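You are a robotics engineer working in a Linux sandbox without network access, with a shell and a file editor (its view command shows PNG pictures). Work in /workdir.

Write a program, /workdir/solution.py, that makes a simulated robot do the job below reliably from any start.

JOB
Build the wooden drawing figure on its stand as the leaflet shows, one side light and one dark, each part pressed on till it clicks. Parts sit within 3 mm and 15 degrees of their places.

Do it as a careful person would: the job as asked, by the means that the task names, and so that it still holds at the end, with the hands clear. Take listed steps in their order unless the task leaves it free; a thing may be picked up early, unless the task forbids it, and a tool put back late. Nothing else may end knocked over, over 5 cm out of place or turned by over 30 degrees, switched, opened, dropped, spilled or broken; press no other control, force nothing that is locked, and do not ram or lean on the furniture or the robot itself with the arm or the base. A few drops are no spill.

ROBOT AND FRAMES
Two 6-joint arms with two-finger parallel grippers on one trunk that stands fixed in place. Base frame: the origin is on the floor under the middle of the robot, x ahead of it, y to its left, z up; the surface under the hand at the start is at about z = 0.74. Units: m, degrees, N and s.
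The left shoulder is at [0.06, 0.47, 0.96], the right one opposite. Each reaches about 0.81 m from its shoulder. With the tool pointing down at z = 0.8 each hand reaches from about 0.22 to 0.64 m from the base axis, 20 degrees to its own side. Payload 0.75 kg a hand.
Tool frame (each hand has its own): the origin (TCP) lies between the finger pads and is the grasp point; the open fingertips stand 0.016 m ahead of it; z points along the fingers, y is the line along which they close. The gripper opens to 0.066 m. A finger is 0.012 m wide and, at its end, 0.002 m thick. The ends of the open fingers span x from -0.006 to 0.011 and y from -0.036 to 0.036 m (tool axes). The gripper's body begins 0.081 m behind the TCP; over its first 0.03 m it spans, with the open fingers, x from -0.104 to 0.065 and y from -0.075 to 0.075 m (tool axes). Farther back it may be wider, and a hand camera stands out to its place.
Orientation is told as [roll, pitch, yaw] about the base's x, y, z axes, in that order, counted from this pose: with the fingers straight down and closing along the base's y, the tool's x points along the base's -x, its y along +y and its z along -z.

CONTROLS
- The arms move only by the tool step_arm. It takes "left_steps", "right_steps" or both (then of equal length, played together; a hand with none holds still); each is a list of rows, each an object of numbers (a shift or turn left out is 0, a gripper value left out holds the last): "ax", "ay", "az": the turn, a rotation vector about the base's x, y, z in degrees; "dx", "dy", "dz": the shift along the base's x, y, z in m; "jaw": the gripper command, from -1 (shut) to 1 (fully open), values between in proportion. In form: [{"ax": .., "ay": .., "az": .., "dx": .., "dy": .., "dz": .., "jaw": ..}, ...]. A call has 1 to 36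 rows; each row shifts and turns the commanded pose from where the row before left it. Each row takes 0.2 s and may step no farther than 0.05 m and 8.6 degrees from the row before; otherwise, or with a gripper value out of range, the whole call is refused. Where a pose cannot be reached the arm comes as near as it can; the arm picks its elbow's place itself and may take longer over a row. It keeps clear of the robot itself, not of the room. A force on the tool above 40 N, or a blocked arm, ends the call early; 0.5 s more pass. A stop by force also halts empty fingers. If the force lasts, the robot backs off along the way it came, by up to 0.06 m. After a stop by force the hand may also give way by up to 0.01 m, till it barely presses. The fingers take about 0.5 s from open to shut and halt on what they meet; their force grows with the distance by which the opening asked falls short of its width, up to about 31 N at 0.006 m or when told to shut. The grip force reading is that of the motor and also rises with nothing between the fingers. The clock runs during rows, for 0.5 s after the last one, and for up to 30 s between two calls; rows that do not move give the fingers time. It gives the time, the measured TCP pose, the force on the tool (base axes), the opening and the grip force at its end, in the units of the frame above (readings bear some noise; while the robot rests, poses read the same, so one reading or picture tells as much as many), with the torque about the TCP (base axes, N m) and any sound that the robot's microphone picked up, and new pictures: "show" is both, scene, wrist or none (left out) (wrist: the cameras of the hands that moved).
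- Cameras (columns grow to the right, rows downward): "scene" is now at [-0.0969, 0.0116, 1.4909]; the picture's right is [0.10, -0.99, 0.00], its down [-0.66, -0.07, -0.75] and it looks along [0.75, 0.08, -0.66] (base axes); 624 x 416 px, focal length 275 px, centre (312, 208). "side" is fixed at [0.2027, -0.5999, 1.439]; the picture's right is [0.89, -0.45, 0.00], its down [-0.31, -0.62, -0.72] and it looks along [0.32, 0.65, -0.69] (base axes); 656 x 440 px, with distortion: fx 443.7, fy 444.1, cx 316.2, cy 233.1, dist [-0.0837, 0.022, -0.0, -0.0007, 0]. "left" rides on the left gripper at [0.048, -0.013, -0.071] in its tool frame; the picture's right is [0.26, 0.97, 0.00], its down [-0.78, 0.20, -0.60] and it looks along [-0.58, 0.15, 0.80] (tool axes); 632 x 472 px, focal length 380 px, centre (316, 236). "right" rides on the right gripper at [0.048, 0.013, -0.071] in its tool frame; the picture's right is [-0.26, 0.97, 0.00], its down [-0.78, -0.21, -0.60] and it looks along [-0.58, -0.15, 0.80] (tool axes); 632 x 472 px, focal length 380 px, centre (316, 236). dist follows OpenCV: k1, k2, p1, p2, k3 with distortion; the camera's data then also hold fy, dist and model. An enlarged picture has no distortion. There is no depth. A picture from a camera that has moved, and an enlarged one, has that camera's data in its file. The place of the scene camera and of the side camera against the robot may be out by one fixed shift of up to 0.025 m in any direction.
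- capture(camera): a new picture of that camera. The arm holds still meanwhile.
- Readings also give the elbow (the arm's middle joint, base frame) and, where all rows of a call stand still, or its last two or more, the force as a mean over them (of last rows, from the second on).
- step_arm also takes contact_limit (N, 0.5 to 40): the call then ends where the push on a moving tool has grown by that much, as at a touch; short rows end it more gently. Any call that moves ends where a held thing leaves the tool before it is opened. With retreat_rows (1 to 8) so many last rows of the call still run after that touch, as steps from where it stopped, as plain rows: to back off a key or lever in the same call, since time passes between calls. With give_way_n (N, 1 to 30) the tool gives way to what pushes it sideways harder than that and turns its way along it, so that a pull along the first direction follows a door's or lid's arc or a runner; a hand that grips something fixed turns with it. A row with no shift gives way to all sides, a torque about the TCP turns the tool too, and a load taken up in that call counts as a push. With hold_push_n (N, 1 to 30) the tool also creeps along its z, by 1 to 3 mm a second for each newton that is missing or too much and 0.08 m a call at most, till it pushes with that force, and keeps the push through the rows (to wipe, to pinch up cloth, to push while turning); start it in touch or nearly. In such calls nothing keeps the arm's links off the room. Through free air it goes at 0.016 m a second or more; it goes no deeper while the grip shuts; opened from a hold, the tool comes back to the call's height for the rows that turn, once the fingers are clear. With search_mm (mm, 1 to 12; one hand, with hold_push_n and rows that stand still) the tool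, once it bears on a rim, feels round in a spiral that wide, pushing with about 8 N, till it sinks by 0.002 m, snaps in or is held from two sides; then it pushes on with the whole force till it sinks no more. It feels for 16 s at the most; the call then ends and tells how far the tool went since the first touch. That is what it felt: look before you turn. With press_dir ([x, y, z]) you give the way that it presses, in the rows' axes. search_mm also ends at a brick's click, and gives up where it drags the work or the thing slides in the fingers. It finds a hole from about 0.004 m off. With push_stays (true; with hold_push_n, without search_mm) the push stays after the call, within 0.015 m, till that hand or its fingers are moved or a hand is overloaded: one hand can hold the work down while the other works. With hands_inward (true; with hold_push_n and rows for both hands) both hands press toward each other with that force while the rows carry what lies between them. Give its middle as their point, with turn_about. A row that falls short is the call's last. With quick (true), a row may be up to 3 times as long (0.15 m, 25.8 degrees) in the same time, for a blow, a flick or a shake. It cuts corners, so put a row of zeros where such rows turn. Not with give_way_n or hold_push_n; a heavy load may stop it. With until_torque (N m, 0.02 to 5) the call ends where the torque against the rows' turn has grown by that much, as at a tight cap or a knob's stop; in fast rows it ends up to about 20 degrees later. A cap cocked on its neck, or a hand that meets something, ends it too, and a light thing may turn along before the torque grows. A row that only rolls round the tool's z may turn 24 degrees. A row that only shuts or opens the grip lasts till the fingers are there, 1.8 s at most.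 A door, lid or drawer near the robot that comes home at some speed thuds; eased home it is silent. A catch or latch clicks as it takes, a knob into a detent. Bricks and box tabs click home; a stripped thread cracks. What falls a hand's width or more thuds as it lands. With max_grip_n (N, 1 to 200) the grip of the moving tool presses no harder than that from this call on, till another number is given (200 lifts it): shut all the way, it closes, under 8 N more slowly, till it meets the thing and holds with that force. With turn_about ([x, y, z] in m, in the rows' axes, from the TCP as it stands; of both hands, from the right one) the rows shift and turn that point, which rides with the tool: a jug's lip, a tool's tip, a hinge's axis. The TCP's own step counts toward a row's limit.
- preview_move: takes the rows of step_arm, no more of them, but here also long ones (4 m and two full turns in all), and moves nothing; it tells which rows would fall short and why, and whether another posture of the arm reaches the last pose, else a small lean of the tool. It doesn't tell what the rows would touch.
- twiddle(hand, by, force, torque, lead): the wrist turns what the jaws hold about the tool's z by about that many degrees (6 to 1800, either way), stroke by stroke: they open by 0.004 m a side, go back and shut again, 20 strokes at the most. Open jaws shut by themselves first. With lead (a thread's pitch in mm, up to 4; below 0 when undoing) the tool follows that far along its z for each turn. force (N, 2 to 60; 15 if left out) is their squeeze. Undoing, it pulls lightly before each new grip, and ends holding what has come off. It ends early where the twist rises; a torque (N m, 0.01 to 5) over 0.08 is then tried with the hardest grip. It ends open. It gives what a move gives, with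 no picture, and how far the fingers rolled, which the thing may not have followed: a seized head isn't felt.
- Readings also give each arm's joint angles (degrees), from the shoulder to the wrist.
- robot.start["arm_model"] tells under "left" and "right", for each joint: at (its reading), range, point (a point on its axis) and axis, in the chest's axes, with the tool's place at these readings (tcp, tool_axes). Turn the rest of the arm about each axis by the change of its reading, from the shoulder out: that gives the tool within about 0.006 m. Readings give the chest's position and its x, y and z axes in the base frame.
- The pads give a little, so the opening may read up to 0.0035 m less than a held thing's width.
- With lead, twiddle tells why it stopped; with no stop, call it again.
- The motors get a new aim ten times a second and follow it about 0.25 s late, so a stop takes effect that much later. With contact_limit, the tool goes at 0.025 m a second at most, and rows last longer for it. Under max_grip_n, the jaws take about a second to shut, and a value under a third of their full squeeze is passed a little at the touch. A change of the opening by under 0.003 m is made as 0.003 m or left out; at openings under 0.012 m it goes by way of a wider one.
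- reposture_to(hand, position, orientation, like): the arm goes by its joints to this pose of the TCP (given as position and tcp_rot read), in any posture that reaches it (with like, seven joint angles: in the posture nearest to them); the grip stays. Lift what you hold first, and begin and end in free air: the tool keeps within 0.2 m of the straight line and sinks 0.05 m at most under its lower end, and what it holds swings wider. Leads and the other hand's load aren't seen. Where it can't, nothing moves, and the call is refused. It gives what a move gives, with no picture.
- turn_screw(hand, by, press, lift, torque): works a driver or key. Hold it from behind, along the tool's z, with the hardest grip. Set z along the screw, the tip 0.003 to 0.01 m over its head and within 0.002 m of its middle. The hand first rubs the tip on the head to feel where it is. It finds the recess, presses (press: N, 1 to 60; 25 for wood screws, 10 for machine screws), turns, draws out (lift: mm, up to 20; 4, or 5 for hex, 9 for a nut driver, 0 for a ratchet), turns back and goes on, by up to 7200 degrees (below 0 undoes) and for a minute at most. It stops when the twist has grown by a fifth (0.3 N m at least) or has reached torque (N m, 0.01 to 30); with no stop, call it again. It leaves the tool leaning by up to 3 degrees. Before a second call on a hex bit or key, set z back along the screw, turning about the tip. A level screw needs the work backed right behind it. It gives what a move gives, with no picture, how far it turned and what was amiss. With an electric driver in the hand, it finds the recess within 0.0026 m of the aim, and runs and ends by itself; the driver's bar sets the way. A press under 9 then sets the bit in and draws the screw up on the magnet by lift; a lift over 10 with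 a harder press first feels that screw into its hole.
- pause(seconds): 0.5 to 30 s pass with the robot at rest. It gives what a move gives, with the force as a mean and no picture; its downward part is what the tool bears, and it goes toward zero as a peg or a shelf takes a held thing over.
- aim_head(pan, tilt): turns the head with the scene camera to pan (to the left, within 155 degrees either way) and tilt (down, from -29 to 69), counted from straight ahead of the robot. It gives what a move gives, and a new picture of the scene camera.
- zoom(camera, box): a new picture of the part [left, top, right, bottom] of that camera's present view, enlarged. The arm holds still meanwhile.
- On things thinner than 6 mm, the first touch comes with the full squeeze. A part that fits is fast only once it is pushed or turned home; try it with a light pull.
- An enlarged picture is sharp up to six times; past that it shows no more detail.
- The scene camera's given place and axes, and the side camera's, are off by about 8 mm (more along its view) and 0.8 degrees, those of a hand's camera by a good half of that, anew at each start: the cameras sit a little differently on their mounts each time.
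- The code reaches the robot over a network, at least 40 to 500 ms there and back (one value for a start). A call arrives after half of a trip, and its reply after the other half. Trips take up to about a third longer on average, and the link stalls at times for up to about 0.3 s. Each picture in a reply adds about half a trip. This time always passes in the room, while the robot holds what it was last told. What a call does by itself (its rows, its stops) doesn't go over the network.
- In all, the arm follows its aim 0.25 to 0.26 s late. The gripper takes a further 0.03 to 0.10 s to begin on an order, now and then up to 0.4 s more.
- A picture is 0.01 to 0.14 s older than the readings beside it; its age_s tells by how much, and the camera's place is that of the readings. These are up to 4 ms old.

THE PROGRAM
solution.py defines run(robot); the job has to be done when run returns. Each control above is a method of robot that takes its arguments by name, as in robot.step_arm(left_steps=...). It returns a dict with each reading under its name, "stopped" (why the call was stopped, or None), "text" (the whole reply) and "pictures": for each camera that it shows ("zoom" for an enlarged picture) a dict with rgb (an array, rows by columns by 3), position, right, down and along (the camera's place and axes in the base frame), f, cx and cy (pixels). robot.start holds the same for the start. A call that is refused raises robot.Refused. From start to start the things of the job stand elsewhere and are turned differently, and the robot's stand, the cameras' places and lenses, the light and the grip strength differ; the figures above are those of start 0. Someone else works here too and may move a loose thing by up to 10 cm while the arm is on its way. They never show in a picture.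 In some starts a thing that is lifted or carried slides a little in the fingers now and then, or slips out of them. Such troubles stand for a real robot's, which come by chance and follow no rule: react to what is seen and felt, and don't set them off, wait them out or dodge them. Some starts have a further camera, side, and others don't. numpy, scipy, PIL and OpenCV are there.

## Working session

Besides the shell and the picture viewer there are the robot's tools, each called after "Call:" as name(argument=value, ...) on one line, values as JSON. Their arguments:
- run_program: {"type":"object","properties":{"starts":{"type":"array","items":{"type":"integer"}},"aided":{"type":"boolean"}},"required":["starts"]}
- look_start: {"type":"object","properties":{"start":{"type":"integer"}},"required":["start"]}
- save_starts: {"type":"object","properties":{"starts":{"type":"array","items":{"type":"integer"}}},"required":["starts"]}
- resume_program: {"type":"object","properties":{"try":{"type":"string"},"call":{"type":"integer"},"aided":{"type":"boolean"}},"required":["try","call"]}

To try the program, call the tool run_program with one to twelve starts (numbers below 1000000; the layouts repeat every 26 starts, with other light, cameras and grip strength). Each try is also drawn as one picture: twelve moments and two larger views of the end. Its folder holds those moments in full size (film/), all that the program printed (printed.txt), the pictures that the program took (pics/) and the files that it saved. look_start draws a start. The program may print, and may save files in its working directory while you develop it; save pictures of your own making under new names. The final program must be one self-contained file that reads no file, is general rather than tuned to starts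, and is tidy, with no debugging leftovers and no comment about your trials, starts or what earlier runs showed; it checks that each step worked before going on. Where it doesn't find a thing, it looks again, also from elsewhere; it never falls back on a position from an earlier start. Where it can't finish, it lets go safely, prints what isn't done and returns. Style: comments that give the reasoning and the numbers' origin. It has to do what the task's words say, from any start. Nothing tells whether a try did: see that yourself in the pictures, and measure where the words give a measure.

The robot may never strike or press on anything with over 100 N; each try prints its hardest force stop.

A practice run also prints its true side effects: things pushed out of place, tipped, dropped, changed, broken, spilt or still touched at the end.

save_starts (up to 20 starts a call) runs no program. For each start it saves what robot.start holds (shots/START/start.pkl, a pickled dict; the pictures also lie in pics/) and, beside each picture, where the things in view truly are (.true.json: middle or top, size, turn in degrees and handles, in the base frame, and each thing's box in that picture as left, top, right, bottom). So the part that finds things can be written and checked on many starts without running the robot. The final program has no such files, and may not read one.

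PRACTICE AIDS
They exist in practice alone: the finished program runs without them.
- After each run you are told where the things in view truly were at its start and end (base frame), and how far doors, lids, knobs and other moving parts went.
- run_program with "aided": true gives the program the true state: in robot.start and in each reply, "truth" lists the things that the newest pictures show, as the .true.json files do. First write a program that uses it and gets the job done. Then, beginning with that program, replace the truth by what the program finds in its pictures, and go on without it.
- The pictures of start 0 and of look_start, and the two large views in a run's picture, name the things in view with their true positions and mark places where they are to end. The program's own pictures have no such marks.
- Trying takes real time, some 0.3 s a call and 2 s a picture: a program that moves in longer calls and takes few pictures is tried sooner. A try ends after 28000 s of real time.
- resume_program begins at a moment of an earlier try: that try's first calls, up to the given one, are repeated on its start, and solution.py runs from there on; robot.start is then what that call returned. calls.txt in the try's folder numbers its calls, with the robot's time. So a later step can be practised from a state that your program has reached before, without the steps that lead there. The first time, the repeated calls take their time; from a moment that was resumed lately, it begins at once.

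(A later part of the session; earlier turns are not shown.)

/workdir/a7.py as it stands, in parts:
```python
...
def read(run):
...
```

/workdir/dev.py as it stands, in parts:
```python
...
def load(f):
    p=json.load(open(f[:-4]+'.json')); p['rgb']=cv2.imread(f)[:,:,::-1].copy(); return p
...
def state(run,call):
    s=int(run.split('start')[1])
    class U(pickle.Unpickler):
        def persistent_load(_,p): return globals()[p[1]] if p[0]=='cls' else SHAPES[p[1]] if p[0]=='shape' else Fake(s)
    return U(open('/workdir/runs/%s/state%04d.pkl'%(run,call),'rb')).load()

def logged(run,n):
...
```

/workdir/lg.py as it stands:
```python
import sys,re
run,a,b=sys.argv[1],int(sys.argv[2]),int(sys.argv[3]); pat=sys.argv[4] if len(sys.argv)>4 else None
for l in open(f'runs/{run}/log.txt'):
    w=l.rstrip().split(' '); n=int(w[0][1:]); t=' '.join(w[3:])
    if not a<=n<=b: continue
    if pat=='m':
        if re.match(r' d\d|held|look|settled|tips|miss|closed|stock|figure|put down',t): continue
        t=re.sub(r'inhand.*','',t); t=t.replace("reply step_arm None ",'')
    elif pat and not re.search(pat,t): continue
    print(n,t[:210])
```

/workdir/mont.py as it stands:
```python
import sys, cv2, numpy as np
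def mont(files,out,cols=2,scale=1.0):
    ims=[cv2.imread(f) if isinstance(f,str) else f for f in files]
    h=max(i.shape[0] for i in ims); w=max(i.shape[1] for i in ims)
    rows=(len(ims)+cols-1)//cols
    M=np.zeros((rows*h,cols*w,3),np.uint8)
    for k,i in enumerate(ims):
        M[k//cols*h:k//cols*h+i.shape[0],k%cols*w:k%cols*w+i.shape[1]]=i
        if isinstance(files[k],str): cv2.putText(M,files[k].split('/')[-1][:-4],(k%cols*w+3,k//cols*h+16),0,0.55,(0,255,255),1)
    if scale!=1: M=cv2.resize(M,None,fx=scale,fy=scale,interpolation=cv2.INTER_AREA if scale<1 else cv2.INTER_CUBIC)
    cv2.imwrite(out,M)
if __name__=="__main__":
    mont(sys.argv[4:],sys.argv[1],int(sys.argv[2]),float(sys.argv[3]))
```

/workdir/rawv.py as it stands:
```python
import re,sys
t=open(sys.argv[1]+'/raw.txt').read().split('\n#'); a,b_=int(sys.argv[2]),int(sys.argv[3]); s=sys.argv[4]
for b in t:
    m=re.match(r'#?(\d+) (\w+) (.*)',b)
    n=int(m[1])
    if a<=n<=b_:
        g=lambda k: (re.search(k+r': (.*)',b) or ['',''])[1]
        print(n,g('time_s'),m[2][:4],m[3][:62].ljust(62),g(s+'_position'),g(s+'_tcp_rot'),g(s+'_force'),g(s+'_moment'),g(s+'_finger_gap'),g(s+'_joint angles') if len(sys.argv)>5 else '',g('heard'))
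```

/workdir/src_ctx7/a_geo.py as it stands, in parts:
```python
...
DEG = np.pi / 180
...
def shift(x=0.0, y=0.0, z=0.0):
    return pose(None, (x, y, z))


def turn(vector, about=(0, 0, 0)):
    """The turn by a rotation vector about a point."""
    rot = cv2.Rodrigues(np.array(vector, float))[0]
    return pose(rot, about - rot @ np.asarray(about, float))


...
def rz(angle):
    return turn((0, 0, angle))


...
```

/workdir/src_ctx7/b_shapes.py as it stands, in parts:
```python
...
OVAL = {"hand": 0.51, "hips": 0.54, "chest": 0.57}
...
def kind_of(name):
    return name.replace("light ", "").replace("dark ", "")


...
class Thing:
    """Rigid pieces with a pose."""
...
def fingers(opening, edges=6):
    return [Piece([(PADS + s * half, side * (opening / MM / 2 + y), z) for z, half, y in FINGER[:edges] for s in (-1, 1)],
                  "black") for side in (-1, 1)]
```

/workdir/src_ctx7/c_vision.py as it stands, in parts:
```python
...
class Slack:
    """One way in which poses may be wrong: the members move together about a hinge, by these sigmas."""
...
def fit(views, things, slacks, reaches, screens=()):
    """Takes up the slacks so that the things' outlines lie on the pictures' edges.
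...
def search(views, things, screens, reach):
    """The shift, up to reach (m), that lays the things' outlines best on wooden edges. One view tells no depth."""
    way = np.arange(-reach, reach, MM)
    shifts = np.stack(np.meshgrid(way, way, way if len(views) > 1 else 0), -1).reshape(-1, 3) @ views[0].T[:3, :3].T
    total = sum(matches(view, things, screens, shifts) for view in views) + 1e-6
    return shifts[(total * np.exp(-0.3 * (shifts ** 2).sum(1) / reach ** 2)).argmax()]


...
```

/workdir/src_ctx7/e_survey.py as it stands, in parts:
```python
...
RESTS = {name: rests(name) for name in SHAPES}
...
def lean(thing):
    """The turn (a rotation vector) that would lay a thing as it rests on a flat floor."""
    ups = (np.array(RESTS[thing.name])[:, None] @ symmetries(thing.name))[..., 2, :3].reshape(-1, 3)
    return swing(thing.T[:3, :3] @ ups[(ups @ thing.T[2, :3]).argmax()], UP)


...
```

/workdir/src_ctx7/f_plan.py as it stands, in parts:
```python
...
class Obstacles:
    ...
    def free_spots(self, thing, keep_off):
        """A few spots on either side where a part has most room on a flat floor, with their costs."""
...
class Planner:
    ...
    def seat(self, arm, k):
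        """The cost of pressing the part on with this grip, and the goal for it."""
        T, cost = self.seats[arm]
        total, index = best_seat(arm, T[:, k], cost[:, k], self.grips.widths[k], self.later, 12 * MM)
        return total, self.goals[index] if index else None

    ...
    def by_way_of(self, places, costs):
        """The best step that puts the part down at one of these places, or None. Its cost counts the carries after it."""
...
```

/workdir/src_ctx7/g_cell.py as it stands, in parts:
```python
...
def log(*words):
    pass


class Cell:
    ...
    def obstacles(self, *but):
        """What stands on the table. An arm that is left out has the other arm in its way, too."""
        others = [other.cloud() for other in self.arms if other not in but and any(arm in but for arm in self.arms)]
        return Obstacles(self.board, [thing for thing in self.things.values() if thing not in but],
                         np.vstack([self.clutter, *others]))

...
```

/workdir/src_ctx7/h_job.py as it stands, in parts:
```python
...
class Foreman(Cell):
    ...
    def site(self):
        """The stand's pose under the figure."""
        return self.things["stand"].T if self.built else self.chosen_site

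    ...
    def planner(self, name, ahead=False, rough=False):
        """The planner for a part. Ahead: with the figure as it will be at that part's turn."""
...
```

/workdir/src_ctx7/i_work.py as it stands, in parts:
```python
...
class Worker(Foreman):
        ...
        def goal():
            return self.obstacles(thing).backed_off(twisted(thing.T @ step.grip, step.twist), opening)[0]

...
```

Call:
run_program(starts=[1,7], aided=true)

```text
start 1: the program ran to its end; ended at 251 s after 125 calls; force stops 0; side effects: figure stand is still touched; picture: runs/033_start1/film.png
truly, at the start (base frame, m): weighted figure stand middle [0.462, 0.02, 0.83], turned -90.0 degrees; light foot middle [0.602, -0.057, 0.749], turned 177.0 degrees; light shin middle [0.313, 0.248, 0.756], turned -180.0 degrees; light thigh middle [0.614, 0.214, 0.75], turned 100.0 degrees; dark foot middle [0.365, -0.057, 0.758], turned 86.0 degrees; dark shin middle [0.404, -0.12, 0.757], turned 61.0 degrees; dark thigh middle [0.477, -0.13, 0.759], turned 100.0 degrees; hips middle [0.416, 0.152, 0.764], turned 145.0 degrees; chest middle [0.311, -0.029, 0.762], turned -87.0 degrees; head middle [0.527, 0.24, 0.772], turned -90.0 degrees; light upper arm middle [0.569, 0.08, 0.757], turned -1.0 degrees; light forearm middle [0.391, 0.291, 0.755], turned -10.0 degrees; light hand middle [0.459, 0.243, 0.755], turned 8.0 degrees; dark upper arm middle [0.406, -0.073, 0.757], turned 96.0 degrees; dark forearm middle [0.468, -0.092, 0.755], turned -66.0 degrees; dark hand middle [0.54, -0.182, 0.755], turned 100.0 degrees
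truly, at the end (base frame, m): weighted figure stand middle [0.277, 0.505, 1.06], turned 32.0 degrees; light foot middle [0.602, -0.057, 0.749], turned 177.0 degrees; light shin middle [0.312, 0.25, 0.755], turned 147.0 degrees; light thigh middle [0.614, 0.214, 0.75], turned 100.0 degrees; dark foot middle [0.365, -0.057, 0.758], turned 86.0 degrees; dark shin middle [0.404, -0.12, 0.757], turned 61.0 degrees; dark thigh middle [0.477, -0.131, 0.759], turned 100.0 degrees; hips middle [0.416, 0.152, 0.764], turned 145.0 degrees; chest middle [0.311, -0.029, 0.762], turned -87.0 degrees; head middle [0.527, 0.24, 0.772], turned -90.0 degrees; light upper arm middle [0.569, 0.083, 0.757], turned 44.0 degrees; light forearm middle [0.391, 0.291, 0.755], turned -10.0 degrees; light hand middle [0.459, 0.243, 0.755], turned 8.0 degrees; dark upper arm middle [0.406, -0.073, 0.757], turned 96.0 degrees; dark forearm middle [0.468, -0.093, 0.755], turned -66.0 degrees; dark hand middle [0.54, -0.182, 0.755], turned 100.0 degrees
VARIANT 140 60 9 0.0
lifted   stand {'centre': [0.464, 0.019, 0.882], 'yaw': -89.0, 'tilt': 2} hand z 0.9439 hand yaw -14.2 gap 4.6
8 s      stand {'centre': [0.465, 0.018, 0.886], 'yaw': -89.0, 'tilt': 2} hand z 0.9439 hand yaw -14.2 gap 4.6
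fast     stand {'centre': [0.463, 0.016, 0.889], 'yaw': -41.0, 'tilt': 6} hand z 0.9441 hand yaw 35.6 gap 4.6
2 s      stand {'centre': [0.463, 0.016, 0.89], 'yaw': -41.0, 'tilt': 6} hand z 0.9441 hand yaw 35.6 gap 4.6
slow     stand {'centre': [0.464, 0.019, 0.886], 'yaw': -89.0, 'tilt': 2} hand z 0.9486 hand yaw -14.1 gap 4.6
down     stand {'centre': [0.466, 0.022, 0.83], 'yaw': -92.0, 'tilt': 0} hand z 0.8923 hand yaw -13.9 gap 5.0
free     stand {'centre': [0.466, 0.022, 0.83], 'yaw': -92.0, 'tilt': 0} hand z 0.9461 hand yaw -14.4 gap 13.8
VARIANT 145 90 9 None
VARIANT 100 40 9 3.1775378362786286
lifted   stand {'centre': [0.467, 0.023, 0.863], 'yaw': -93.0, 'tilt': 0} hand z 0.9082 hand yaw -32.2 gap 4.6
8 s      stand {'centre': [0.468, 0.022, 0.867], 'yaw': -93.0, 'tilt': 0} hand z 0.9082 hand yaw -32.2 gap 4.6
fast     stand {'centre': [0.45, 0.023, 0.874], 'yaw': -45.0, 'tilt': 5} hand z 0.9104 hand yaw 17.4 gap 4.6
2 s      stand {'centre': [0.449, 0.023, 0.874], 'yaw': -45.0, 'tilt': 5} hand z 0.9104 hand yaw 17.4 gap 4.6
slow     stand {'centre': [0.467, 0.023, 0.869], 'yaw': -93.0, 'tilt': 0} hand z 0.9147 hand yaw -32.1 gap 4.6
down     stand {'centre': [0.468, 0.022, 0.83], 'yaw': -94.0, 'tilt': 0} hand z 0.8758 hand yaw -31.7 gap 4.7
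free     stand {'centre': [0.468, 0.022, 0.83], 'yaw': -94.0, 'tilt': 0} hand z 0.8953 hand yaw -31.6 gap 13.8
VARIANT 100 40 18 3.689957828670045
setback the stand has left the fingers
Traceback (most recent call last):
  File "solution.py", line 2376, in run
    st = c.things['stand']; best = None; ob = c.obstacles(st)
         ~~~~~~~~^^^^^^^^^
KeyError: 'stand'

start 7: the program ran to its end; ended at 234 s after 138 calls; force stops 0; side effects: figure stand is still touched; picture: runs/033_start7/film.png
truly, at the start (base frame, m): weighted figure stand middle [0.462, -0.08, 0.83], turned -90.0 degrees; light foot middle [0.595, -0.125, 0.749], turned -37.0 degrees; light shin middle [0.44, 0.14, 0.757], turned -41.0 degrees; light thigh middle [0.344, 0.2, 0.759], turned 99.0 degrees; dark foot middle [0.34, -0.303, 0.758], turned 46.0 degrees; dark shin middle [0.457, -0.318, 0.757], turned -88.0 degrees; dark thigh middle [0.624, -0.265, 0.75], turned -148.0 degrees; hips middle [0.555, -0.022, 0.764], turned -96.0 degrees; chest middle [0.326, -0.438, 0.755], turned 173.0 degrees; head middle [0.527, 0.14, 0.772], turned -90.0 degrees; light upper arm middle [0.274, -0.191, 0.748], turned 173.0 degrees; light forearm middle [0.52, 0.19, 0.755], turned -11.0 degrees; light hand middle [0.606, 0.147, 0.746], turned -54.0 degrees; dark upper arm middle [0.464, -0.209, 0.757], turned 180.0 degrees; dark forearm middle [0.396, -0.306, 0.755], turned 60.0 degrees; dark hand middle [0.491, -0.348, 0.755], turned 151.0 degrees
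truly, at the end (base frame, m): weighted figure stand middle [0.29, -0.501, 1.041], turned 129.0 degrees; light foot middle [0.595, -0.125, 0.749], turned -37.0 degrees; light shin middle [0.44, 0.14, 0.757], turned -41.0 degrees; light thigh middle [0.344, 0.2, 0.759], turned 99.0 degrees; dark foot middle [0.34, -0.303, 0.758], turned 46.0 degrees; dark shin middle [0.457, -0.318, 0.757], turned -88.0 degrees; dark thigh middle [0.624, -0.265, 0.75], turned -148.0 degrees; hips middle [0.555, -0.022, 0.764], turned -96.0 degrees; chest middle [0.326, -0.438, 0.755], turned 173.0 degrees; head middle [0.527, 0.14, 0.772], turned -90.0 degrees; light upper arm middle [0.274, -0.191, 0.748], turned 173.0 degrees; light forearm middle [0.52, 0.19, 0.755], turned -11.0 degrees; light hand middle [0.606, 0.147, 0.746], turned -54.0 degrees; dark upper arm middle [0.464, -0.209, 0.757], turned 180.0 degrees; dark forearm middle [0.396, -0.306, 0.755], turned 59.0 degrees; dark hand middle [0.491, -0.348, 0.755], turned 151.0 degrees
0.0, 'tilt': 1} hand z 0.9431 hand yaw 60.6 gap 4.7
fast     stand {'centre': [0.465, -0.08, 0.885], 'yaw': -41.0, 'tilt': 1} hand z 0.9457 hand yaw 110.4 gap 4.7
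2 s      stand {'centre': [0.465, -0.081, 0.884], 'yaw': -41.0, 'tilt': 1} hand z 0.9457 hand yaw 110.4 gap 4.7
slow     stand {'centre': [0.462, -0.079, 0.885], 'yaw': -90.0, 'tilt': 0} hand z 0.9475 hand yaw 60.6 gap 4.7
down     stand {'centre': [0.46, -0.084, 0.831], 'yaw': -91.0, 'tilt': 1} hand z 0.8937 hand yaw 60.2 gap 4.7
free     stand {'centre': [0.459, -0.085, 0.83], 'yaw': -91.0, 'tilt': 0} hand z 0.9529 hand yaw 59.9 gap 13.7
VARIANT 145 90 9 1.969075104011662
lifted   stand {'centre': [0.459, -0.087, 0.881], 'yaw': -90.0, 'tilt': 2} hand z 0.9501 hand yaw 103.6 gap 4.6
8 s      stand {'centre': [0.46, -0.086, 0.881], 'yaw': -90.0, 'tilt': 2} hand z 0.9501 hand yaw 103.6 gap 4.6
fast     stand {'centre': [0.46, -0.089, 0.883], 'yaw': -40.0, 'tilt': 2} hand z 0.9524 hand yaw 153.5 gap 4.6
2 s      stand {'centre': [0.46, -0.089, 0.883], 'yaw': -40.0, 'tilt': 2} hand z 0.9524 hand yaw 153.5 gap 4.6
slow     stand {'centre': [0.458, -0.087, 0.881], 'yaw': -90.0, 'tilt': 2} hand z 0.9502 hand yaw 103.7 gap 4.6
down     stand {'centre': [0.456, -0.087, 0.831], 'yaw': -91.0, 'tilt': 1} hand z 0.8997 hand yaw 103.6 gap 4.7
free     stand {'centre': [0.456, -0.086, 0.83], 'yaw': -91.0, 'tilt': 0} hand z 0.9763 hand yaw 103.7 gap 13.7
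VARIANT 100 40 9 0.5532209180164872
lifted   stand {'centre': [0.455, -0.086, 0.882], 'yaw': -92.0, 'tilt': 1} hand z 0.9015 hand yaw -15.0 gap 4.6
8 s      stand {'centre': [0.457, -0.085, 0.886], 'yaw': -92.0, 'tilt': 1} hand z 0.9015 hand yaw -15.0 gap 4.6
fast     stand {'centre': [0.456, -0.086, 0.885], 'yaw': -42.0, 'tilt': 1} hand z 0.9044 hand yaw 34.8 gap 4.7
2 s      stand {'centre': [0.457, -0.086, 0.885], 'yaw': -42.0, 'tilt': 1} hand z 0.9044 hand yaw 34.8 gap 4.7
slow     stand {'centre': [0.456, -0.086, 0.882], 'yaw': -92.0, 'tilt': 1} hand z 0.9011 hand yaw -14.7 gap 4.7
down     stand {'centre': [0.454, -0.085, 0.832], 'yaw': -92.0, 'tilt': 2} hand z 0.8518 hand yaw -14.7 gap 4.7
free     stand {'centre': [0.452, -0.088, 0.83], 'yaw': -92.0, 'tilt': 0} hand z 0.9073 hand yaw -14.6 gap 13.7
VARIANT 100 40 18 0.8511046104781264
setback the stand has left the fingers
Traceback (most recent call last):
  File "solution.py", line 2376, in run
    st = c.things['stand']; best = None; ob = c.obstacles(st)
         ~~~~~~~~^^^^^^^^^
KeyError: 'stand'
```

```bash
cd /workdir && export OMP_NUM_THREADS=1 && ls runs/032_start28/state* | head -30 | xargs -n1 basename | tr '\n' ' '; cat t1.py; cat > t11.py <<'E'
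from dev import *
c=state(sys.argv[1],int(sys.argv[2])); name=sys.argv[3]
for n,t in c.things.items(): print(n,(t.centre*1000).round(0),t.T[2,:3].round(1))
print('site',c.site[:3,3])
plan=c.planner(name); spots=plan.obstacles.free_spots(plan.thing,c.site[:3,3]); print([(s.round(3),round(k,1)) for s,k in spots])
for way in RESTS[name]:
    options=[(shift(*spot)@rz(yaw*DEG)@way,cost) for spot,cost in spots for yaw in range(0,360,30)]
    s=plan.by_way_of(*map(np.array,zip(*options))); print(way[2,:3].round(1), s and (round(s.cost,1),s.arm.name,s.goal[:3,3].round(3),(s.start@s.grip)[:3,2].round(1),(s.goal@s.grip)[:3,2].round(1)))
for arm in c.arms:
    T,cost=plan.seats[arm]; print(arm.name,[(k,round(cost[:,k].min(),1),round(plan.seat(arm,k)[0],1)) for k in range(cost.shape[1]) if np.isfinite(cost[:,k].min())])
E
python3 t11.py 032_start28 $(ls runs/032_start28/state* | sed -n 16p | grep -o '[0-9]*\.pkl' | tr -d '.pkl' | sed 's/^0*//') 'light foot'
```

```text
state0009.pkl state0031.pkl state0055.pkl state0079.pkl state0082.pkl state0094.pkl state0106.pkl state0129.pkl state0152.pkl state0176.pkl state0199.pkl state0221.pkl state0244.pkl state0267.pkl state0288.pkl state0309.pkl state0330.pkl state0351.pkl state0374.pkl state0397.pkl state0420.pkl state0443.pkl state0466.pkl state0489.pkl state0512.pkl state0535.pkl state0558.pkl state0581.pkl state0604.pkl state0627.pkl from dev import *
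for s in map(int,sys.argv[1:]):
  c=cell(f'states/start{s}/state.pkl'); c.built=[]; out=[]; t0=time.time(); n=0
  for name in ORDER:
    if name not in c.things: c.things[name]=Thing(name,shift(.4,.42 if 'light' in name else -.42+.05*len(c.things)%2*0,TABLE)@RESTS[name][0])
  def do(nm,st,tag=''):
    t=c.things[nm]; out.append('%s%s%s:%s%.0f%s'%(tag,''.join(w[:2] for w in nm.split()).replace('fo','fa' if 'arm' in nm else 'fo'),'~%.0f'%abs(rotvec(st.twist)[2]/DEG) if abs(rotvec(st.twist)[2])>.1 else '',st.arm.name[0],st.cost,'' if st.final else '>(%.2f,%.2f,%s%s)'%(*st.goal[:2,3],'u' if st.goal[2,2]>.9 else 'l','R%.0f'%(st.width*1000) if st.rough else '')))
    t.T=st.goal
    if not st.final: c.moved.add(nm)
  for name in ORDER:
    if name=='stand':
        c.chosen_site=c.choose_site()
        if c.chosen_site is c.things['stand'].T: c.built.append(name); continue
    if name in('stand','light shin'):
        while (r:=c.hemmed_in())[0]: do(*r,'H')
    for k in range(8):
        try: nm,st=c.next_step(name)
        except Setback as e: out.append('FAIL '+str(e)); break
        do(nm,st)
        if st.final: break
    else: out.append('LOOP')
    c.things[name].T=c.site@seat_of(name)
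    c.built.append(name)
  print(s,'%.0fs'%(time.time()-t0),c.site[:2,3],len(out),' '.join(out),flush=True)
head [582. 340. 772.] [-0. -0.  1.]
hips [650. 121. 756.] [ 0.1  1.  -0.2]
dark hand [ 443. -239.  746.] [ 0.1  1.  -0.1]
light thigh [516. 347. 759.] [0.  1.  0.1]
light upper arm [673. 225. 748.] [-0.   1.  -0.1]
light forearm [672. 360. 746.] [-0.  1. -0.]
light hand [ 362. -446.  748.] [-0.1  1.  -0.3]
dark thigh [ 364. -239.  750.] [-0.   1.   0.1]
dark forearm [ 416. -310.  746.] [-0.  1. -0.]
dark foot [ 328. -162.  749.] [ 1. -0.  0.]
stand [424.  15. 758.] [0. 0. 1.]
dark shin [400. -75. 757.] [-0.   1.   0.1]
light shin [452. 362. 757.] [0.  1.  0.1]
dark upper arm [498.  94. 757.] [ 0.2  1.  -0.1]
chest [419. 217. 781.] [-0. -0.  1.]
light foot [329. 262. 749.] [ 1.  0. -0.]
site [0.42 0.01 0.75]
[(array([0.48, 0.18, 0.75]), np.float64(0.6)), (array([0.33, 0.2 , 0.74]), np.float64(0.7)), (array([0.33, 0.26, 0.74]), np.float64(1.0)), (array([ 0.48, -0.29,  0.74]), np.float64(1.1)), (array([ 0.51, -0.22,  0.74]), np.float64(1.2)), (array([ 0.41, -0.2 ,  0.74]), np.float64(1.3))]
[-1.  0.  0.] None
[1. 0. 0.] (np.float64(45.6), 'left', array([0.49, 0.18, 0.76]), array([ 0.1,  0.2, -1. ]), array([ 0. ,  0.3, -1. ]))
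[0. 0. 1.] (np.float64(23.8), 'left', array([0.32, 0.27, 0.74]), array([-0.3, -0.6, -0.8]), array([-0.4, -0.7, -0.6]))
left [(117, np.float64(6.9), inf), (119, np.float64(7.4), inf), (145, np.float64(1.6), np.float64(6.1)), (149, np.float64(1.7), np.float64(4.7)), (153, np.float64(2.0), np.float64(4.9)), (155, np.float64(2.5), inf), (157, np.float64(2.3), np.float64(6.8)), (159, np.float64(2.8), inf), (161, np.float64(2.7), inf), (163, np.float64(3.2), inf), (165, np.float64(3.3), inf), (167, np.float64(3.8), inf), (169, np.float64(4.9), inf), (171, np.float64(5.4), inf), (173, np.float64(6.9), inf), (175, np.float64(7.4), inf)]
right [(145, np.float64(3.6), np.float64(8.2)), (149, np.float64(3.7), np.float64(6.7)), (153, np.float64(4.0), np.float64(6.9)), (155, np.float64(4.5), inf), (157, np.float64(4.3), np.float64(8.8)), (159, np.float64(4.8), inf), (161, np.float64(4.7), inf), (163, np.float64(5.2), inf), (165, np.float64(5.3), inf), (167, np.float64(5.8), inf), (169, np.float64(9.1), inf), (171, np.float64(9.1), inf)]
```

```bash
cd /workdir && python3 lg.py 032_start37 55 92 | cut -c1-260; python3 rawv.py runs/032_start37 66 76 right j | cut -c1-230;  python3 mont.py v/a.png 3 0.8 runs/032_start37/d0{14,15,16,17,18,19}.jpg
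```

```text
56 look right d010 ch:0.88 lifo:0.85 [-7.9 3.2 1.2] [-3.4 -3.3 -2.0]
59 look right d011 ch:0.89 lifo:0.80 [-7.1 3.7 3.1] [-3.3 -3.6 -1.9]
61 look right d012 ch:0.87 lifo:0.77 [-6.9 3.6 3.6] [-3.1 -3.5 -2.1]
62 miss [-0.8 -0.5 0.4] [0.0 0.0 0.2] tips 1.38 [-0.1 1.4 -3.0 2.1 1.3 -2.5]
64 closed 41.50 46.38
66 held d013 ch:0.45 [-2.1 -0.1 0.4] [7.6 -9.2 -0.3] 25.00 9
68 look right d014 dash:0.16 dafa:0.41 [-7.6 5.7 3.0] [-2.8 -3.1 -1.3]
70 look right d015 dath:0.15 [-7.6 5.7 3.0] [-2.8 -3.1 -1.3]
71 put down 0.70 [6.3 -1.7 12.4] [-6.3 -5.1 28.8]
75 look right d016 daupar:0.35 dath:0.21 daha:0.13 ch:0.06 bo:0.00 [-7.6 5.7 3.0] [-2.8 -3.1 -1.3]
75 stock doubtful ['head', 'light shin', 'light thigh', 'light hand', 'hips', 'light upper arm', 'dark upper arm', 'light forearm', 'stand', 'chest'] MISSING ['stand', 'light shin', 'light thigh', 'chest', 'head',
82 stock doubtful ['light foot'] head:1.79 light shin:1.76 light thigh:1.75 light hand:1.73 dark upper arm:1.72 light upper arm:1.71 chest:1.71 light forearm:1.62 stand:1.53 light foot:1.01 MISSING []
82 STEP hips left 3.90 False False [-4.6 -21.6 0.0] [0.0 5.9 -8.1] [-0.0 -8.1 -5.9]
84 look left d017 hi:0.93 lifo:0.38 liha:0.87 [0.3 -4.6 -6.1] [-0.3 -1.4 0.3]
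87 look left d018 hi:0.95 lifo:0.29 [0.2 -5.4 -4.8] [0.2 -2.3 -0.1]
89 look left d019 hi:0.90 lifo:0.26 [0.3 -5.8 -4.3] [0.3 -2.6 -0.0]
90 miss [-0.0 0.7 -1.1] [0.2 0.1 -0.1] tips -0.49 [0.2 -0.3 0.1 -0.1 -0.4 0.5]
92 closed 54.80 59.96
92 SETBACK the fingers closed to 55 mm on the hips, not to 60
66  capt {'camera': 'right'}                                                  
67 145.8 step {'right_steps': ('35 rows', [-0.2275, -0.274, -0.0409], None)} [0.4026, -0.3268, 0.7997] [-2.5, -49.7, 123.2] [-5.0, -0.2, 3.7] [-0.08, 0.17, 0.06] 0.025 [1.6, 37.5, 0.0, 103.4, 44.2, 74.2, -146.9] 
68  capt {'camera': 'right'}                                                  
69 147.6 step {'right_steps': ('3 rows', [0.0064, -0.0036, -0.0267], None)}  [0.408, -0.3272, 0.7792] [-3.9, -49.9, 123.9] [-7.3, -1.9, 15.1] [-0.09, 0.25, 0.1] 0.0235 [1.2, 41.0, 0.0, 102.2, 45.4, 72.4, -149.4] 
70  capt {'camera': 'right'}                                                  
71 149.3 step {'right_steps': ('4 rows', [-0.0016, -0.0005, -0.0177], None)} [0.4106, -0.3292, 0.7726] [-3.0, -51.6, 122.7] [-6.3, -5.1, 28.8] [0.2, 0.57, 0.48] 0.024 [0.5, 43.1, 0.0, 100.6, 45.9, 73.7, -149.6] 
72 151.1 step {'right_steps': ('1 rows', [0, 0, 0], 0.0)}                    [0.4107, -0.3291, 0.7723] [-3.0, -51.6, 122.6] [0.8, -1.3, -0.9] [0.14, 0.08, 0.03] 0.0335 [0.5, 43.2, 0.0, 100.6, 46.0, 73.7, -149.6] 
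73 152.0 step {'right_steps': ('1 rows', [0.0063, 0.0004, 0.0213], None)}    [0.4109, -0.3289, 0.7724] [-3.2, -51.7, 122.7] [-1.4, 0.1, 1.1] [-0.07, 0.08, 0.01] 0.0335 [0.5, 43.2, 0.0, 100.6, 46.1, 73.7, -149.7] 
74 154.2 step {'right_steps': ('8 rows', [0.0366, -0.0601, 0.0319], None)}   [0.4485, -0.3867, 0.8063] [-4.2, -51.9, 123.3] [-8.9, 1.9, 3.1] [0.02, -0.21, -0.06] 0.0335 [-6.8, 43.4, 0.0, 90.4, 40.5, 84.2, -146.8] 
75  capt {'camera': 'right'}                                                  
76 160.8 step {'right_steps': ('23 rows', [-0.1676, -0.1292, 0.2503], None)} [0.2877, -0.5149, 1.0593] [-2.3, 2.7, -1.0] [7.2, 0.6, 2.7] [0.07, -0.1, 0.12] 0.0335 [-8.8, -22.5, 0.0, 112.8, -2.7, 92.2, -8.0] 
```

View /workdir/v/a.png

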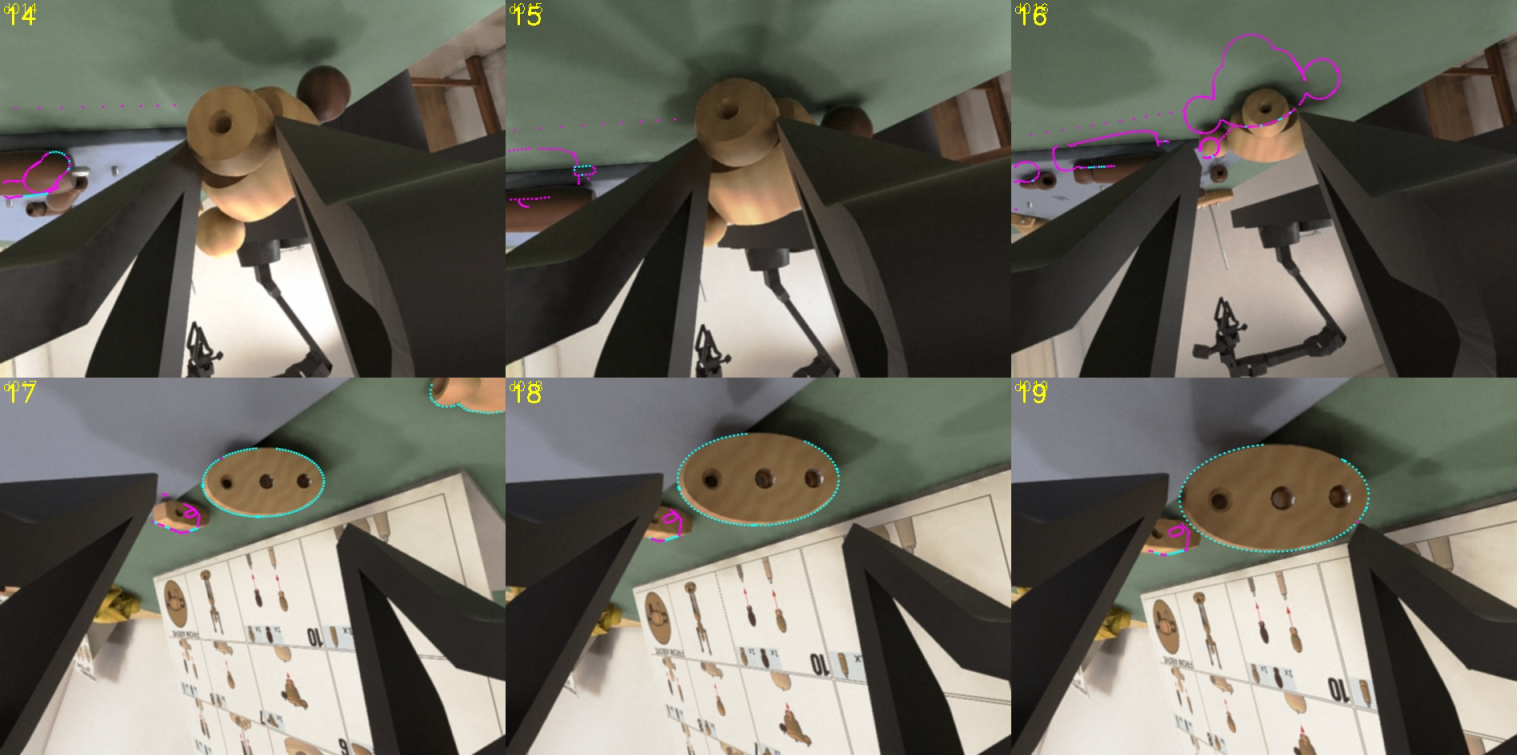

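```bash
cd /workdir; tail -1 runs/033_start1/log.txt | cut -c1-40; for s in 30 35 28; do awk '{print $1,$2,$3}' runs/032_start$s/log.txt | awk 'NR%60==0' | tr '\n' ';'; echo; done; python3 - <<'E'
import re,collections
t=open('/workdir/runs/032_start30/raw.txt').read().split('\n#'); k=collections.Counter(); d=collections.Counter(); last=0
for b in t:
    m=re.match(r'#?(\d+) (\w+)',b); k[m[2]]+=1
    x=re.search(r'time_s: (.*)',b)
    if x: d[m[2]]+=float(x[1])-last; last=float(x[1])
print(k,d)
E
```

```text
c125 371s 78p stock doubtful ['light upp
c89 315s 63p;c188 555s 79p;c279 806s 98p;c373 1027s 114p;c461 1282s 130p;c542 1507s 139p;c613 1723s 152p;c705 2007s 167p;c782 2232s 181p;c843 2389s 198p;c925 2599s 213p;c997 2764s 226p;c1077 2928s 240p;c1170 3098s 260p;
c91 351s 56p;c170 600s 69p;c244 856s 87p;c315 1067s 96p;c384 1335s 104p;c473 1676s 117p;c559 1995s 134p;c656 2326s 154p;
c120 405s 71p;c244 830s 137p;c363 1267s 219p;c489 1780s 316p;c614 2331s 457p;
Counter({'step_arm': 735, 'capture': 234, 'zoom': 222, 'reposture_to': 3, 'aim_head': 1}) Counter({'step_arm': 1599.2, 'reposture_to': 4.999999999999955, 'aim_head': 1.2000000000000002})
```

```bash
cd /workdir && export OMP_NUM_THREADS=1 && cat > t12.py <<'E'
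from dev import *
import re
for f in sorted(glob.glob('runs/032*/log.txt')+glob.glob('runs/031_start9/log.txt')):
    run=f.split('/')[1]; L=[l.rstrip().split(' ',3) for l in open(f)]; name=None; done=0
    for c,_,_,t in (w for w in L if len(w)==4):
        if t.startswith('STEP'): name=re.match(r'STEP (.*?) (left|right)',t)[1]; done=0; 
        if t.startswith('closed') or t.startswith('SETB'): done=1
        m=re.match(r'look \w+ d(\d+)',t)
        if m and name and not done and kind_of(name) in OVAL:
            v,things,screens=logged(run,int(m[1])); P=dict(things).get(name)
            if P is None or P[2,2]>.8: continue
            hand=Thing('hand',dict(screens)['hand'],fingers(.04)); out=[]
            for roll in (-8.2,0,8.2):
                th=Thing(name,P); th.T=turn(lean(th),th.centre)@th.T@rz(roll*DEG)
                fit([v],[th],[Slack([th],shift(*th.centre),(2,2,1),(.5,.5,4))],(2,1.5,1,1),[hand]); out.append('%5.1f:%.2f'%(np.degrees(np.arcsin(th.T[2,0])),th.score))
            print(run,c,name,'was %.1f'%np.degrees(np.arcsin(P[2,0])),*out)
E
python3 t12.py; python3 - <<'E'
import re,glob
for f in sorted(glob.glob('/workdir/runs/032*/log.txt')):
    raw={int(re.match(r'#?(\d+)',b)[1]):b for b in open(f.replace('log','raw')).read().split('\n#')}; out={}
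    for l in open(f):
        w=l.rstrip().split(' ',3)
        if len(w)<4: continue
        if w[3].startswith('STEP'): name,arm=re.match(r'STEP (.*?) (left|right)',w[3]).groups()
        if w[3].startswith('closed'):
            n=int(w[0][1:]); g=float(re.search(arm+r'_finger_gap: (.*)',raw[n-1])[1])*1000; a,b=map(float,w[3].split()[1:])
            out.setdefault(name.split()[-1]+str(round(b)),[]).append('%.1f/%.1f'%(g-b,a-b))
    print(f[14:25],{k:v[:3] for k,v in out.items()})
E
```

```text
031_start9 c240 dark hand was -0.0  -8.1:0.90  -0.1:0.87   8.0:0.75
031_start9 c243 dark hand was -0.0  -8.1:0.91  -0.1:0.87   8.0:0.75
031_start9 c245 dark hand was -0.0  -8.1:0.87  -0.1:0.82   8.1:0.66
031_start9 c448 hips was -8.1  -8.1:0.86  -0.1:0.84   7.8:0.78
031_start9 c451 hips was -7.8  -8.1:0.88  -0.0:0.86   7.9:0.81
031_start9 c453 hips was -6.6  -7.9:0.88  -0.1:0.85   8.0:0.76
031_start9 c499 chest was -8.4  -8.2:0.74  -0.1:0.65   8.0:0.59
031_start9 c502 chest was -8.9  -8.1:0.88  -0.2:0.78   8.0:0.66
031_start9 c504 chest was -10.6  -8.1:0.85  -0.4:0.75   8.0:0.60
032_start28 c11 chest was -8.8  -8.3:0.79  -0.3:0.69   8.0:0.59
032_start28 c14 chest was -8.2  -8.0:0.81  -0.2:0.74   8.0:0.52
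032_start28 c16 chest was -8.0  -8.1:0.92  -0.3:0.63   8.1:0.54
032_start30 c605 hips was -9.4  -8.5:0.75  -0.0:0.49   7.9:0.44
032_start30 c608 hips was -10.3  -8.6:0.68  -0.2:0.42   7.9:0.40
032_start30 c610 hips was -11.3  -9.3:0.61  -0.3:0.44   8.0:0.31
032_start30 c626 hips was 0.0  -7.6:0.78   0.1:0.88   8.0:0.86
032_start30 c629 hips was 0.0  -7.8:0.74   0.1:0.83   8.1:0.87
032_start30 c631 hips was 0.0  -8.0:0.47   0.1:0.68   8.1:0.72
032_start30 c673 chest was -0.0  -8.1:0.78  -0.1:0.76   7.9:0.68
032_start30 c676 chest was -0.0  -7.9:0.85  -0.3:0.85   7.8:0.66
032_start30 c678 chest was -0.0  -7.8:0.83  -0.3:0.79   7.9:0.58
032_start30 c1007 light hand was -8.6  -8.1:0.93  -0.0:0.91   8.1:0.90
032_start30 c1010 light hand was -8.3  -8.1:0.95  -0.1:0.92   8.1:0.91
032_start30 c1012 light hand was -8.0  -8.1:0.92  -0.1:0.91   8.1:0.89
032_start30 c1030 light hand was 0.0  -8.1:0.76   0.1:0.78   8.1:0.80
032_start30 c1033 light hand was 0.0  -8.0:0.81   0.1:0.88   8.0:0.90
032_start30 c1035 light hand was 0.0  -8.0:0.76   0.2:0.86   8.1:0.90
032_start30 c1097 dark hand was 9.9  -8.2:0.86   0.1:0.88   8.1:0.88
032_start30 c1100 dark hand was 9.6  -8.2:0.89   0.1:0.88   8.1:0.92
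032_start30 c1102 dark hand was 10.1  -8.1:0.89  -0.0:0.88   8.2:0.89
032_start30 c1139 dark hand was 8.5  -8.0:0.78   0.1:0.88   8.1:0.91
032_start30 c1142 dark hand was 8.0  -8.0:0.75   0.2:0.88   8.1:0.91
032_start30 c1144 dark hand was 7.4  -8.0:0.72   0.2:0.86   8.1:0.89
032_start35 c514 hips was -9.9  -8.2:0.87  -0.2:0.82   8.1:0.77
032_start35 c517 hips was -8.8  -8.1:0.86  -0.3:0.77   8.0:0.67
032_start35 c519 hips was -7.3  -7.9:0.89  -0.3:0.80   8.0:0.67
032_start35 c537 hips was -0.0  -8.1:0.69   0.0:0.68   7.9:0.67
032_start35 c540 hips was -0.0  -7.9:0.81  -0.1:0.77   8.1:0.73
032_start35 c542 hips was -0.0  -8.1:0.82  -0.0:0.72   8.0:0.70
032_start35 c626 hips was -0.0  -8.2:0.84  -0.1:0.77   8.1:0.75
032_start35 c629 hips was -6.9  -8.4:0.89  -0.2:0.70   8.0:0.69
032_start35 c631 hips was -7.4  -8.1:0.86  -0.1:0.83   7.9:0.78
032_start35 c648 hips was 8.4  -7.8:0.42   0.0:0.46   8.1:0.46
032_start35 c658 hips was 9.2  -8.0:0.31   0.2:0.42   8.5:0.72
032_start35 c661 hips was 9.4  -8.0:0.29   0.2:0.41   8.2:0.58
032_start35 c663 hips was 9.5  -7.9:0.39   0.3:0.49   8.4:0.76
032_start37 c14 chest was -10.1  -9.6:0.86  -0.1:0.33   8.1:0.27
032_start37 c17 chest was -10.0  -9.6:0.85  -0.1:0.41   8.1:0.28
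032_start37 c19 chest was -10.2  -9.7:0.82  -0.2:0.49   8.2:0.29
032_start37 c35 chest was 0.4  -8.4:0.25   0.1:0.17   8.5:0.27
032_start37 c38 chest was 0.5  -8.4:0.16  -0.1:0.19   8.2:0.16
032_start37 c40 chest was 0.6  -8.5:0.21   0.0:0.06   8.3:0.18
032_start37 c56 chest was 1.4  -8.1:0.29  -0.1:0.26   8.1:0.39
032_start37 c59 chest was 1.6  -8.2:0.27  -0.0:0.32   8.0:0.30
032_start37 c61 chest was 1.4  -8.2:0.19   0.1:0.22   7.8:0.27
032_start37 c84 hips was -15.0  -8.3:0.50  -0.3:0.39   8.0:0.09
032_start37 c87 hips was -15.7  -8.5:0.74  -0.3:0.43   8.0:0.10
032_start37 c89 hips was -15.7  -8.6:0.75  -0.1:0.17   8.1:0.09
032_start37 c105 hips was -17.1  -8.1:0.44  -0.3:0.34   8.0:0.09
032_start37 c108 hips was -17.1  -8.4:0.56  -0.2:0.39   8.1:0.10
032_start37 c110 hips was -17.0  -8.6:0.73  -0.1:0.15   8.0:0.11
032_start28 {'chest47': ['-3.1/-3.9'], 'thigh20': ['0.7/0.0'], 'forearm11': ['1.5/0.6'], 'foot43': ['0.1/-0.4', '11.1/-0.6', '0.3/-0.4'], 'stand4': ['1.3/0.8'], 'chest30': ['1.6/0.9', '0.2/-0.3', '0.6/-0.1'], 'chest31': ['1.3/0.6']}
032_start30 {'foot43': ['0.0/-0.6', '0.0/-0.6'], 'foot17': ['-0.4/-1.0', '-0.1/-0.8', '-0.0/-0.6'], 'arm15': ['-0.7/-1.7', '-0.5/-1.2'], 'shin15': ['1.6/1.0', '1.4/0.6'], 'thigh19': ['0.9/-0.0', '5.9/-0.0'], 'hips34': ['-0.2/-1.5'], 'hips61': ['-0.3/-1.0'], 'chest47': ['-3.1/-3.8'], 'chest30': ['0.0/-0.6'], 'head27': ['0.7/-0.2'], 'arm16': ['1.0/0.2'], 'forearm11': ['0.6/-0.2', '1.1/0.2'], 'hand17': ['-0.1/-8.9', '0.8/0.0', '0.7/-0.1'], 'hand35': ['1.0/1.0']}
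032_start35 {'foot14': ['0.2/-0.7'], 'foot43': ['-0.2/-1.1', '-0.2/-0.8'], 'foot17': ['-0.4/-1.0', '-0.5/-1.3'], 'arm15': ['-0.0/-0.9'], 'shin15': ['1.1/0.5', '0.9/0.1'], 'thigh19': ['0.4/-0.2', '0.8/0.2', '0.5/-0.1'], 'hips61': ['-0.6/-1.3', '1.1/0.5'], 'hips60': ['-1.2/-2.9']}
032_start37 {'chest47': ['-25.6/-26.1'], 'chest46': ['-3.4/-7.4', '-3.4/-4.9'], 'hips60': ['-4.0/-5.2', '-3.7/-5.0'], 'foot43': ['0.3/-0.4'], 'stand4': ['1.0/0.4', '0.6/0.9']}
```

```bash
cd /workdir && cat sub.py && python3 - <<'E'
import pickle
s=pickle.load(open('shots/1/start.pkl','rb')); print(s['arm_model']['left']['range'], s['arm_model']['right']['range'])
E
python3 lg.py 032_start35 0 800 held | awk '{print $1,$4,$5,$6,$7,$8,$9,$10}' | awk '{a=$3;b=$4;c=$5; gsub(/[\[\]]/,"",a); gsub(/[\[\]]/,"",c); if (a*a+b*b+c*c>2) print}'
```

```text
def sub(path, old, new, count=1):
    path='/workdir/src/'+path; s=open(path).read()
    assert old in s, (path, old[:70])
    open(path,'w').write(s.replace(old,new,count))
def between(path, a, b, new):
    path='/workdir/src/'+path; s=open(path).read()
    i=s.index(a); j=s.index(b,i) if b else len(s)
    open(path,'w').write(s[:i]+new+s[j:])
[[-175.0, 175.0], [-104.0, 70.0], [0.0, 0.0], [2.0, 178.0], [-175.0, 175.0], [-105.0, 126.0], [-175.0, 175.0]] [[-175.0, 175.0], [-104.0, 70.0], [0.0, 0.0], [2.0, 178.0], [-175.0, 175.0], [-105.0, 126.0], [-175.0, 175.0]]
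46 lifo:0.73 [2.1 0.4 -4.4] [2.1 2.9 1.5]
140 dafo:0.61 [1.6 0.4 -3.1] [0.6 -1.5 -2.4]
289 dash:0.82 [-5.5 0.0 -1.7] [0.2 -0.2 0.4]
522 stopped in row 2 (left hand): the
547 hi:0.89 [-1.3 -1.2 -1.3] [3.5 3.4 1.5]
635 stopped in row 6 (left hand): the
668 hi:0.66 [0.3 -1.6 -2.4] [6.6 3.2 -1.9]
```

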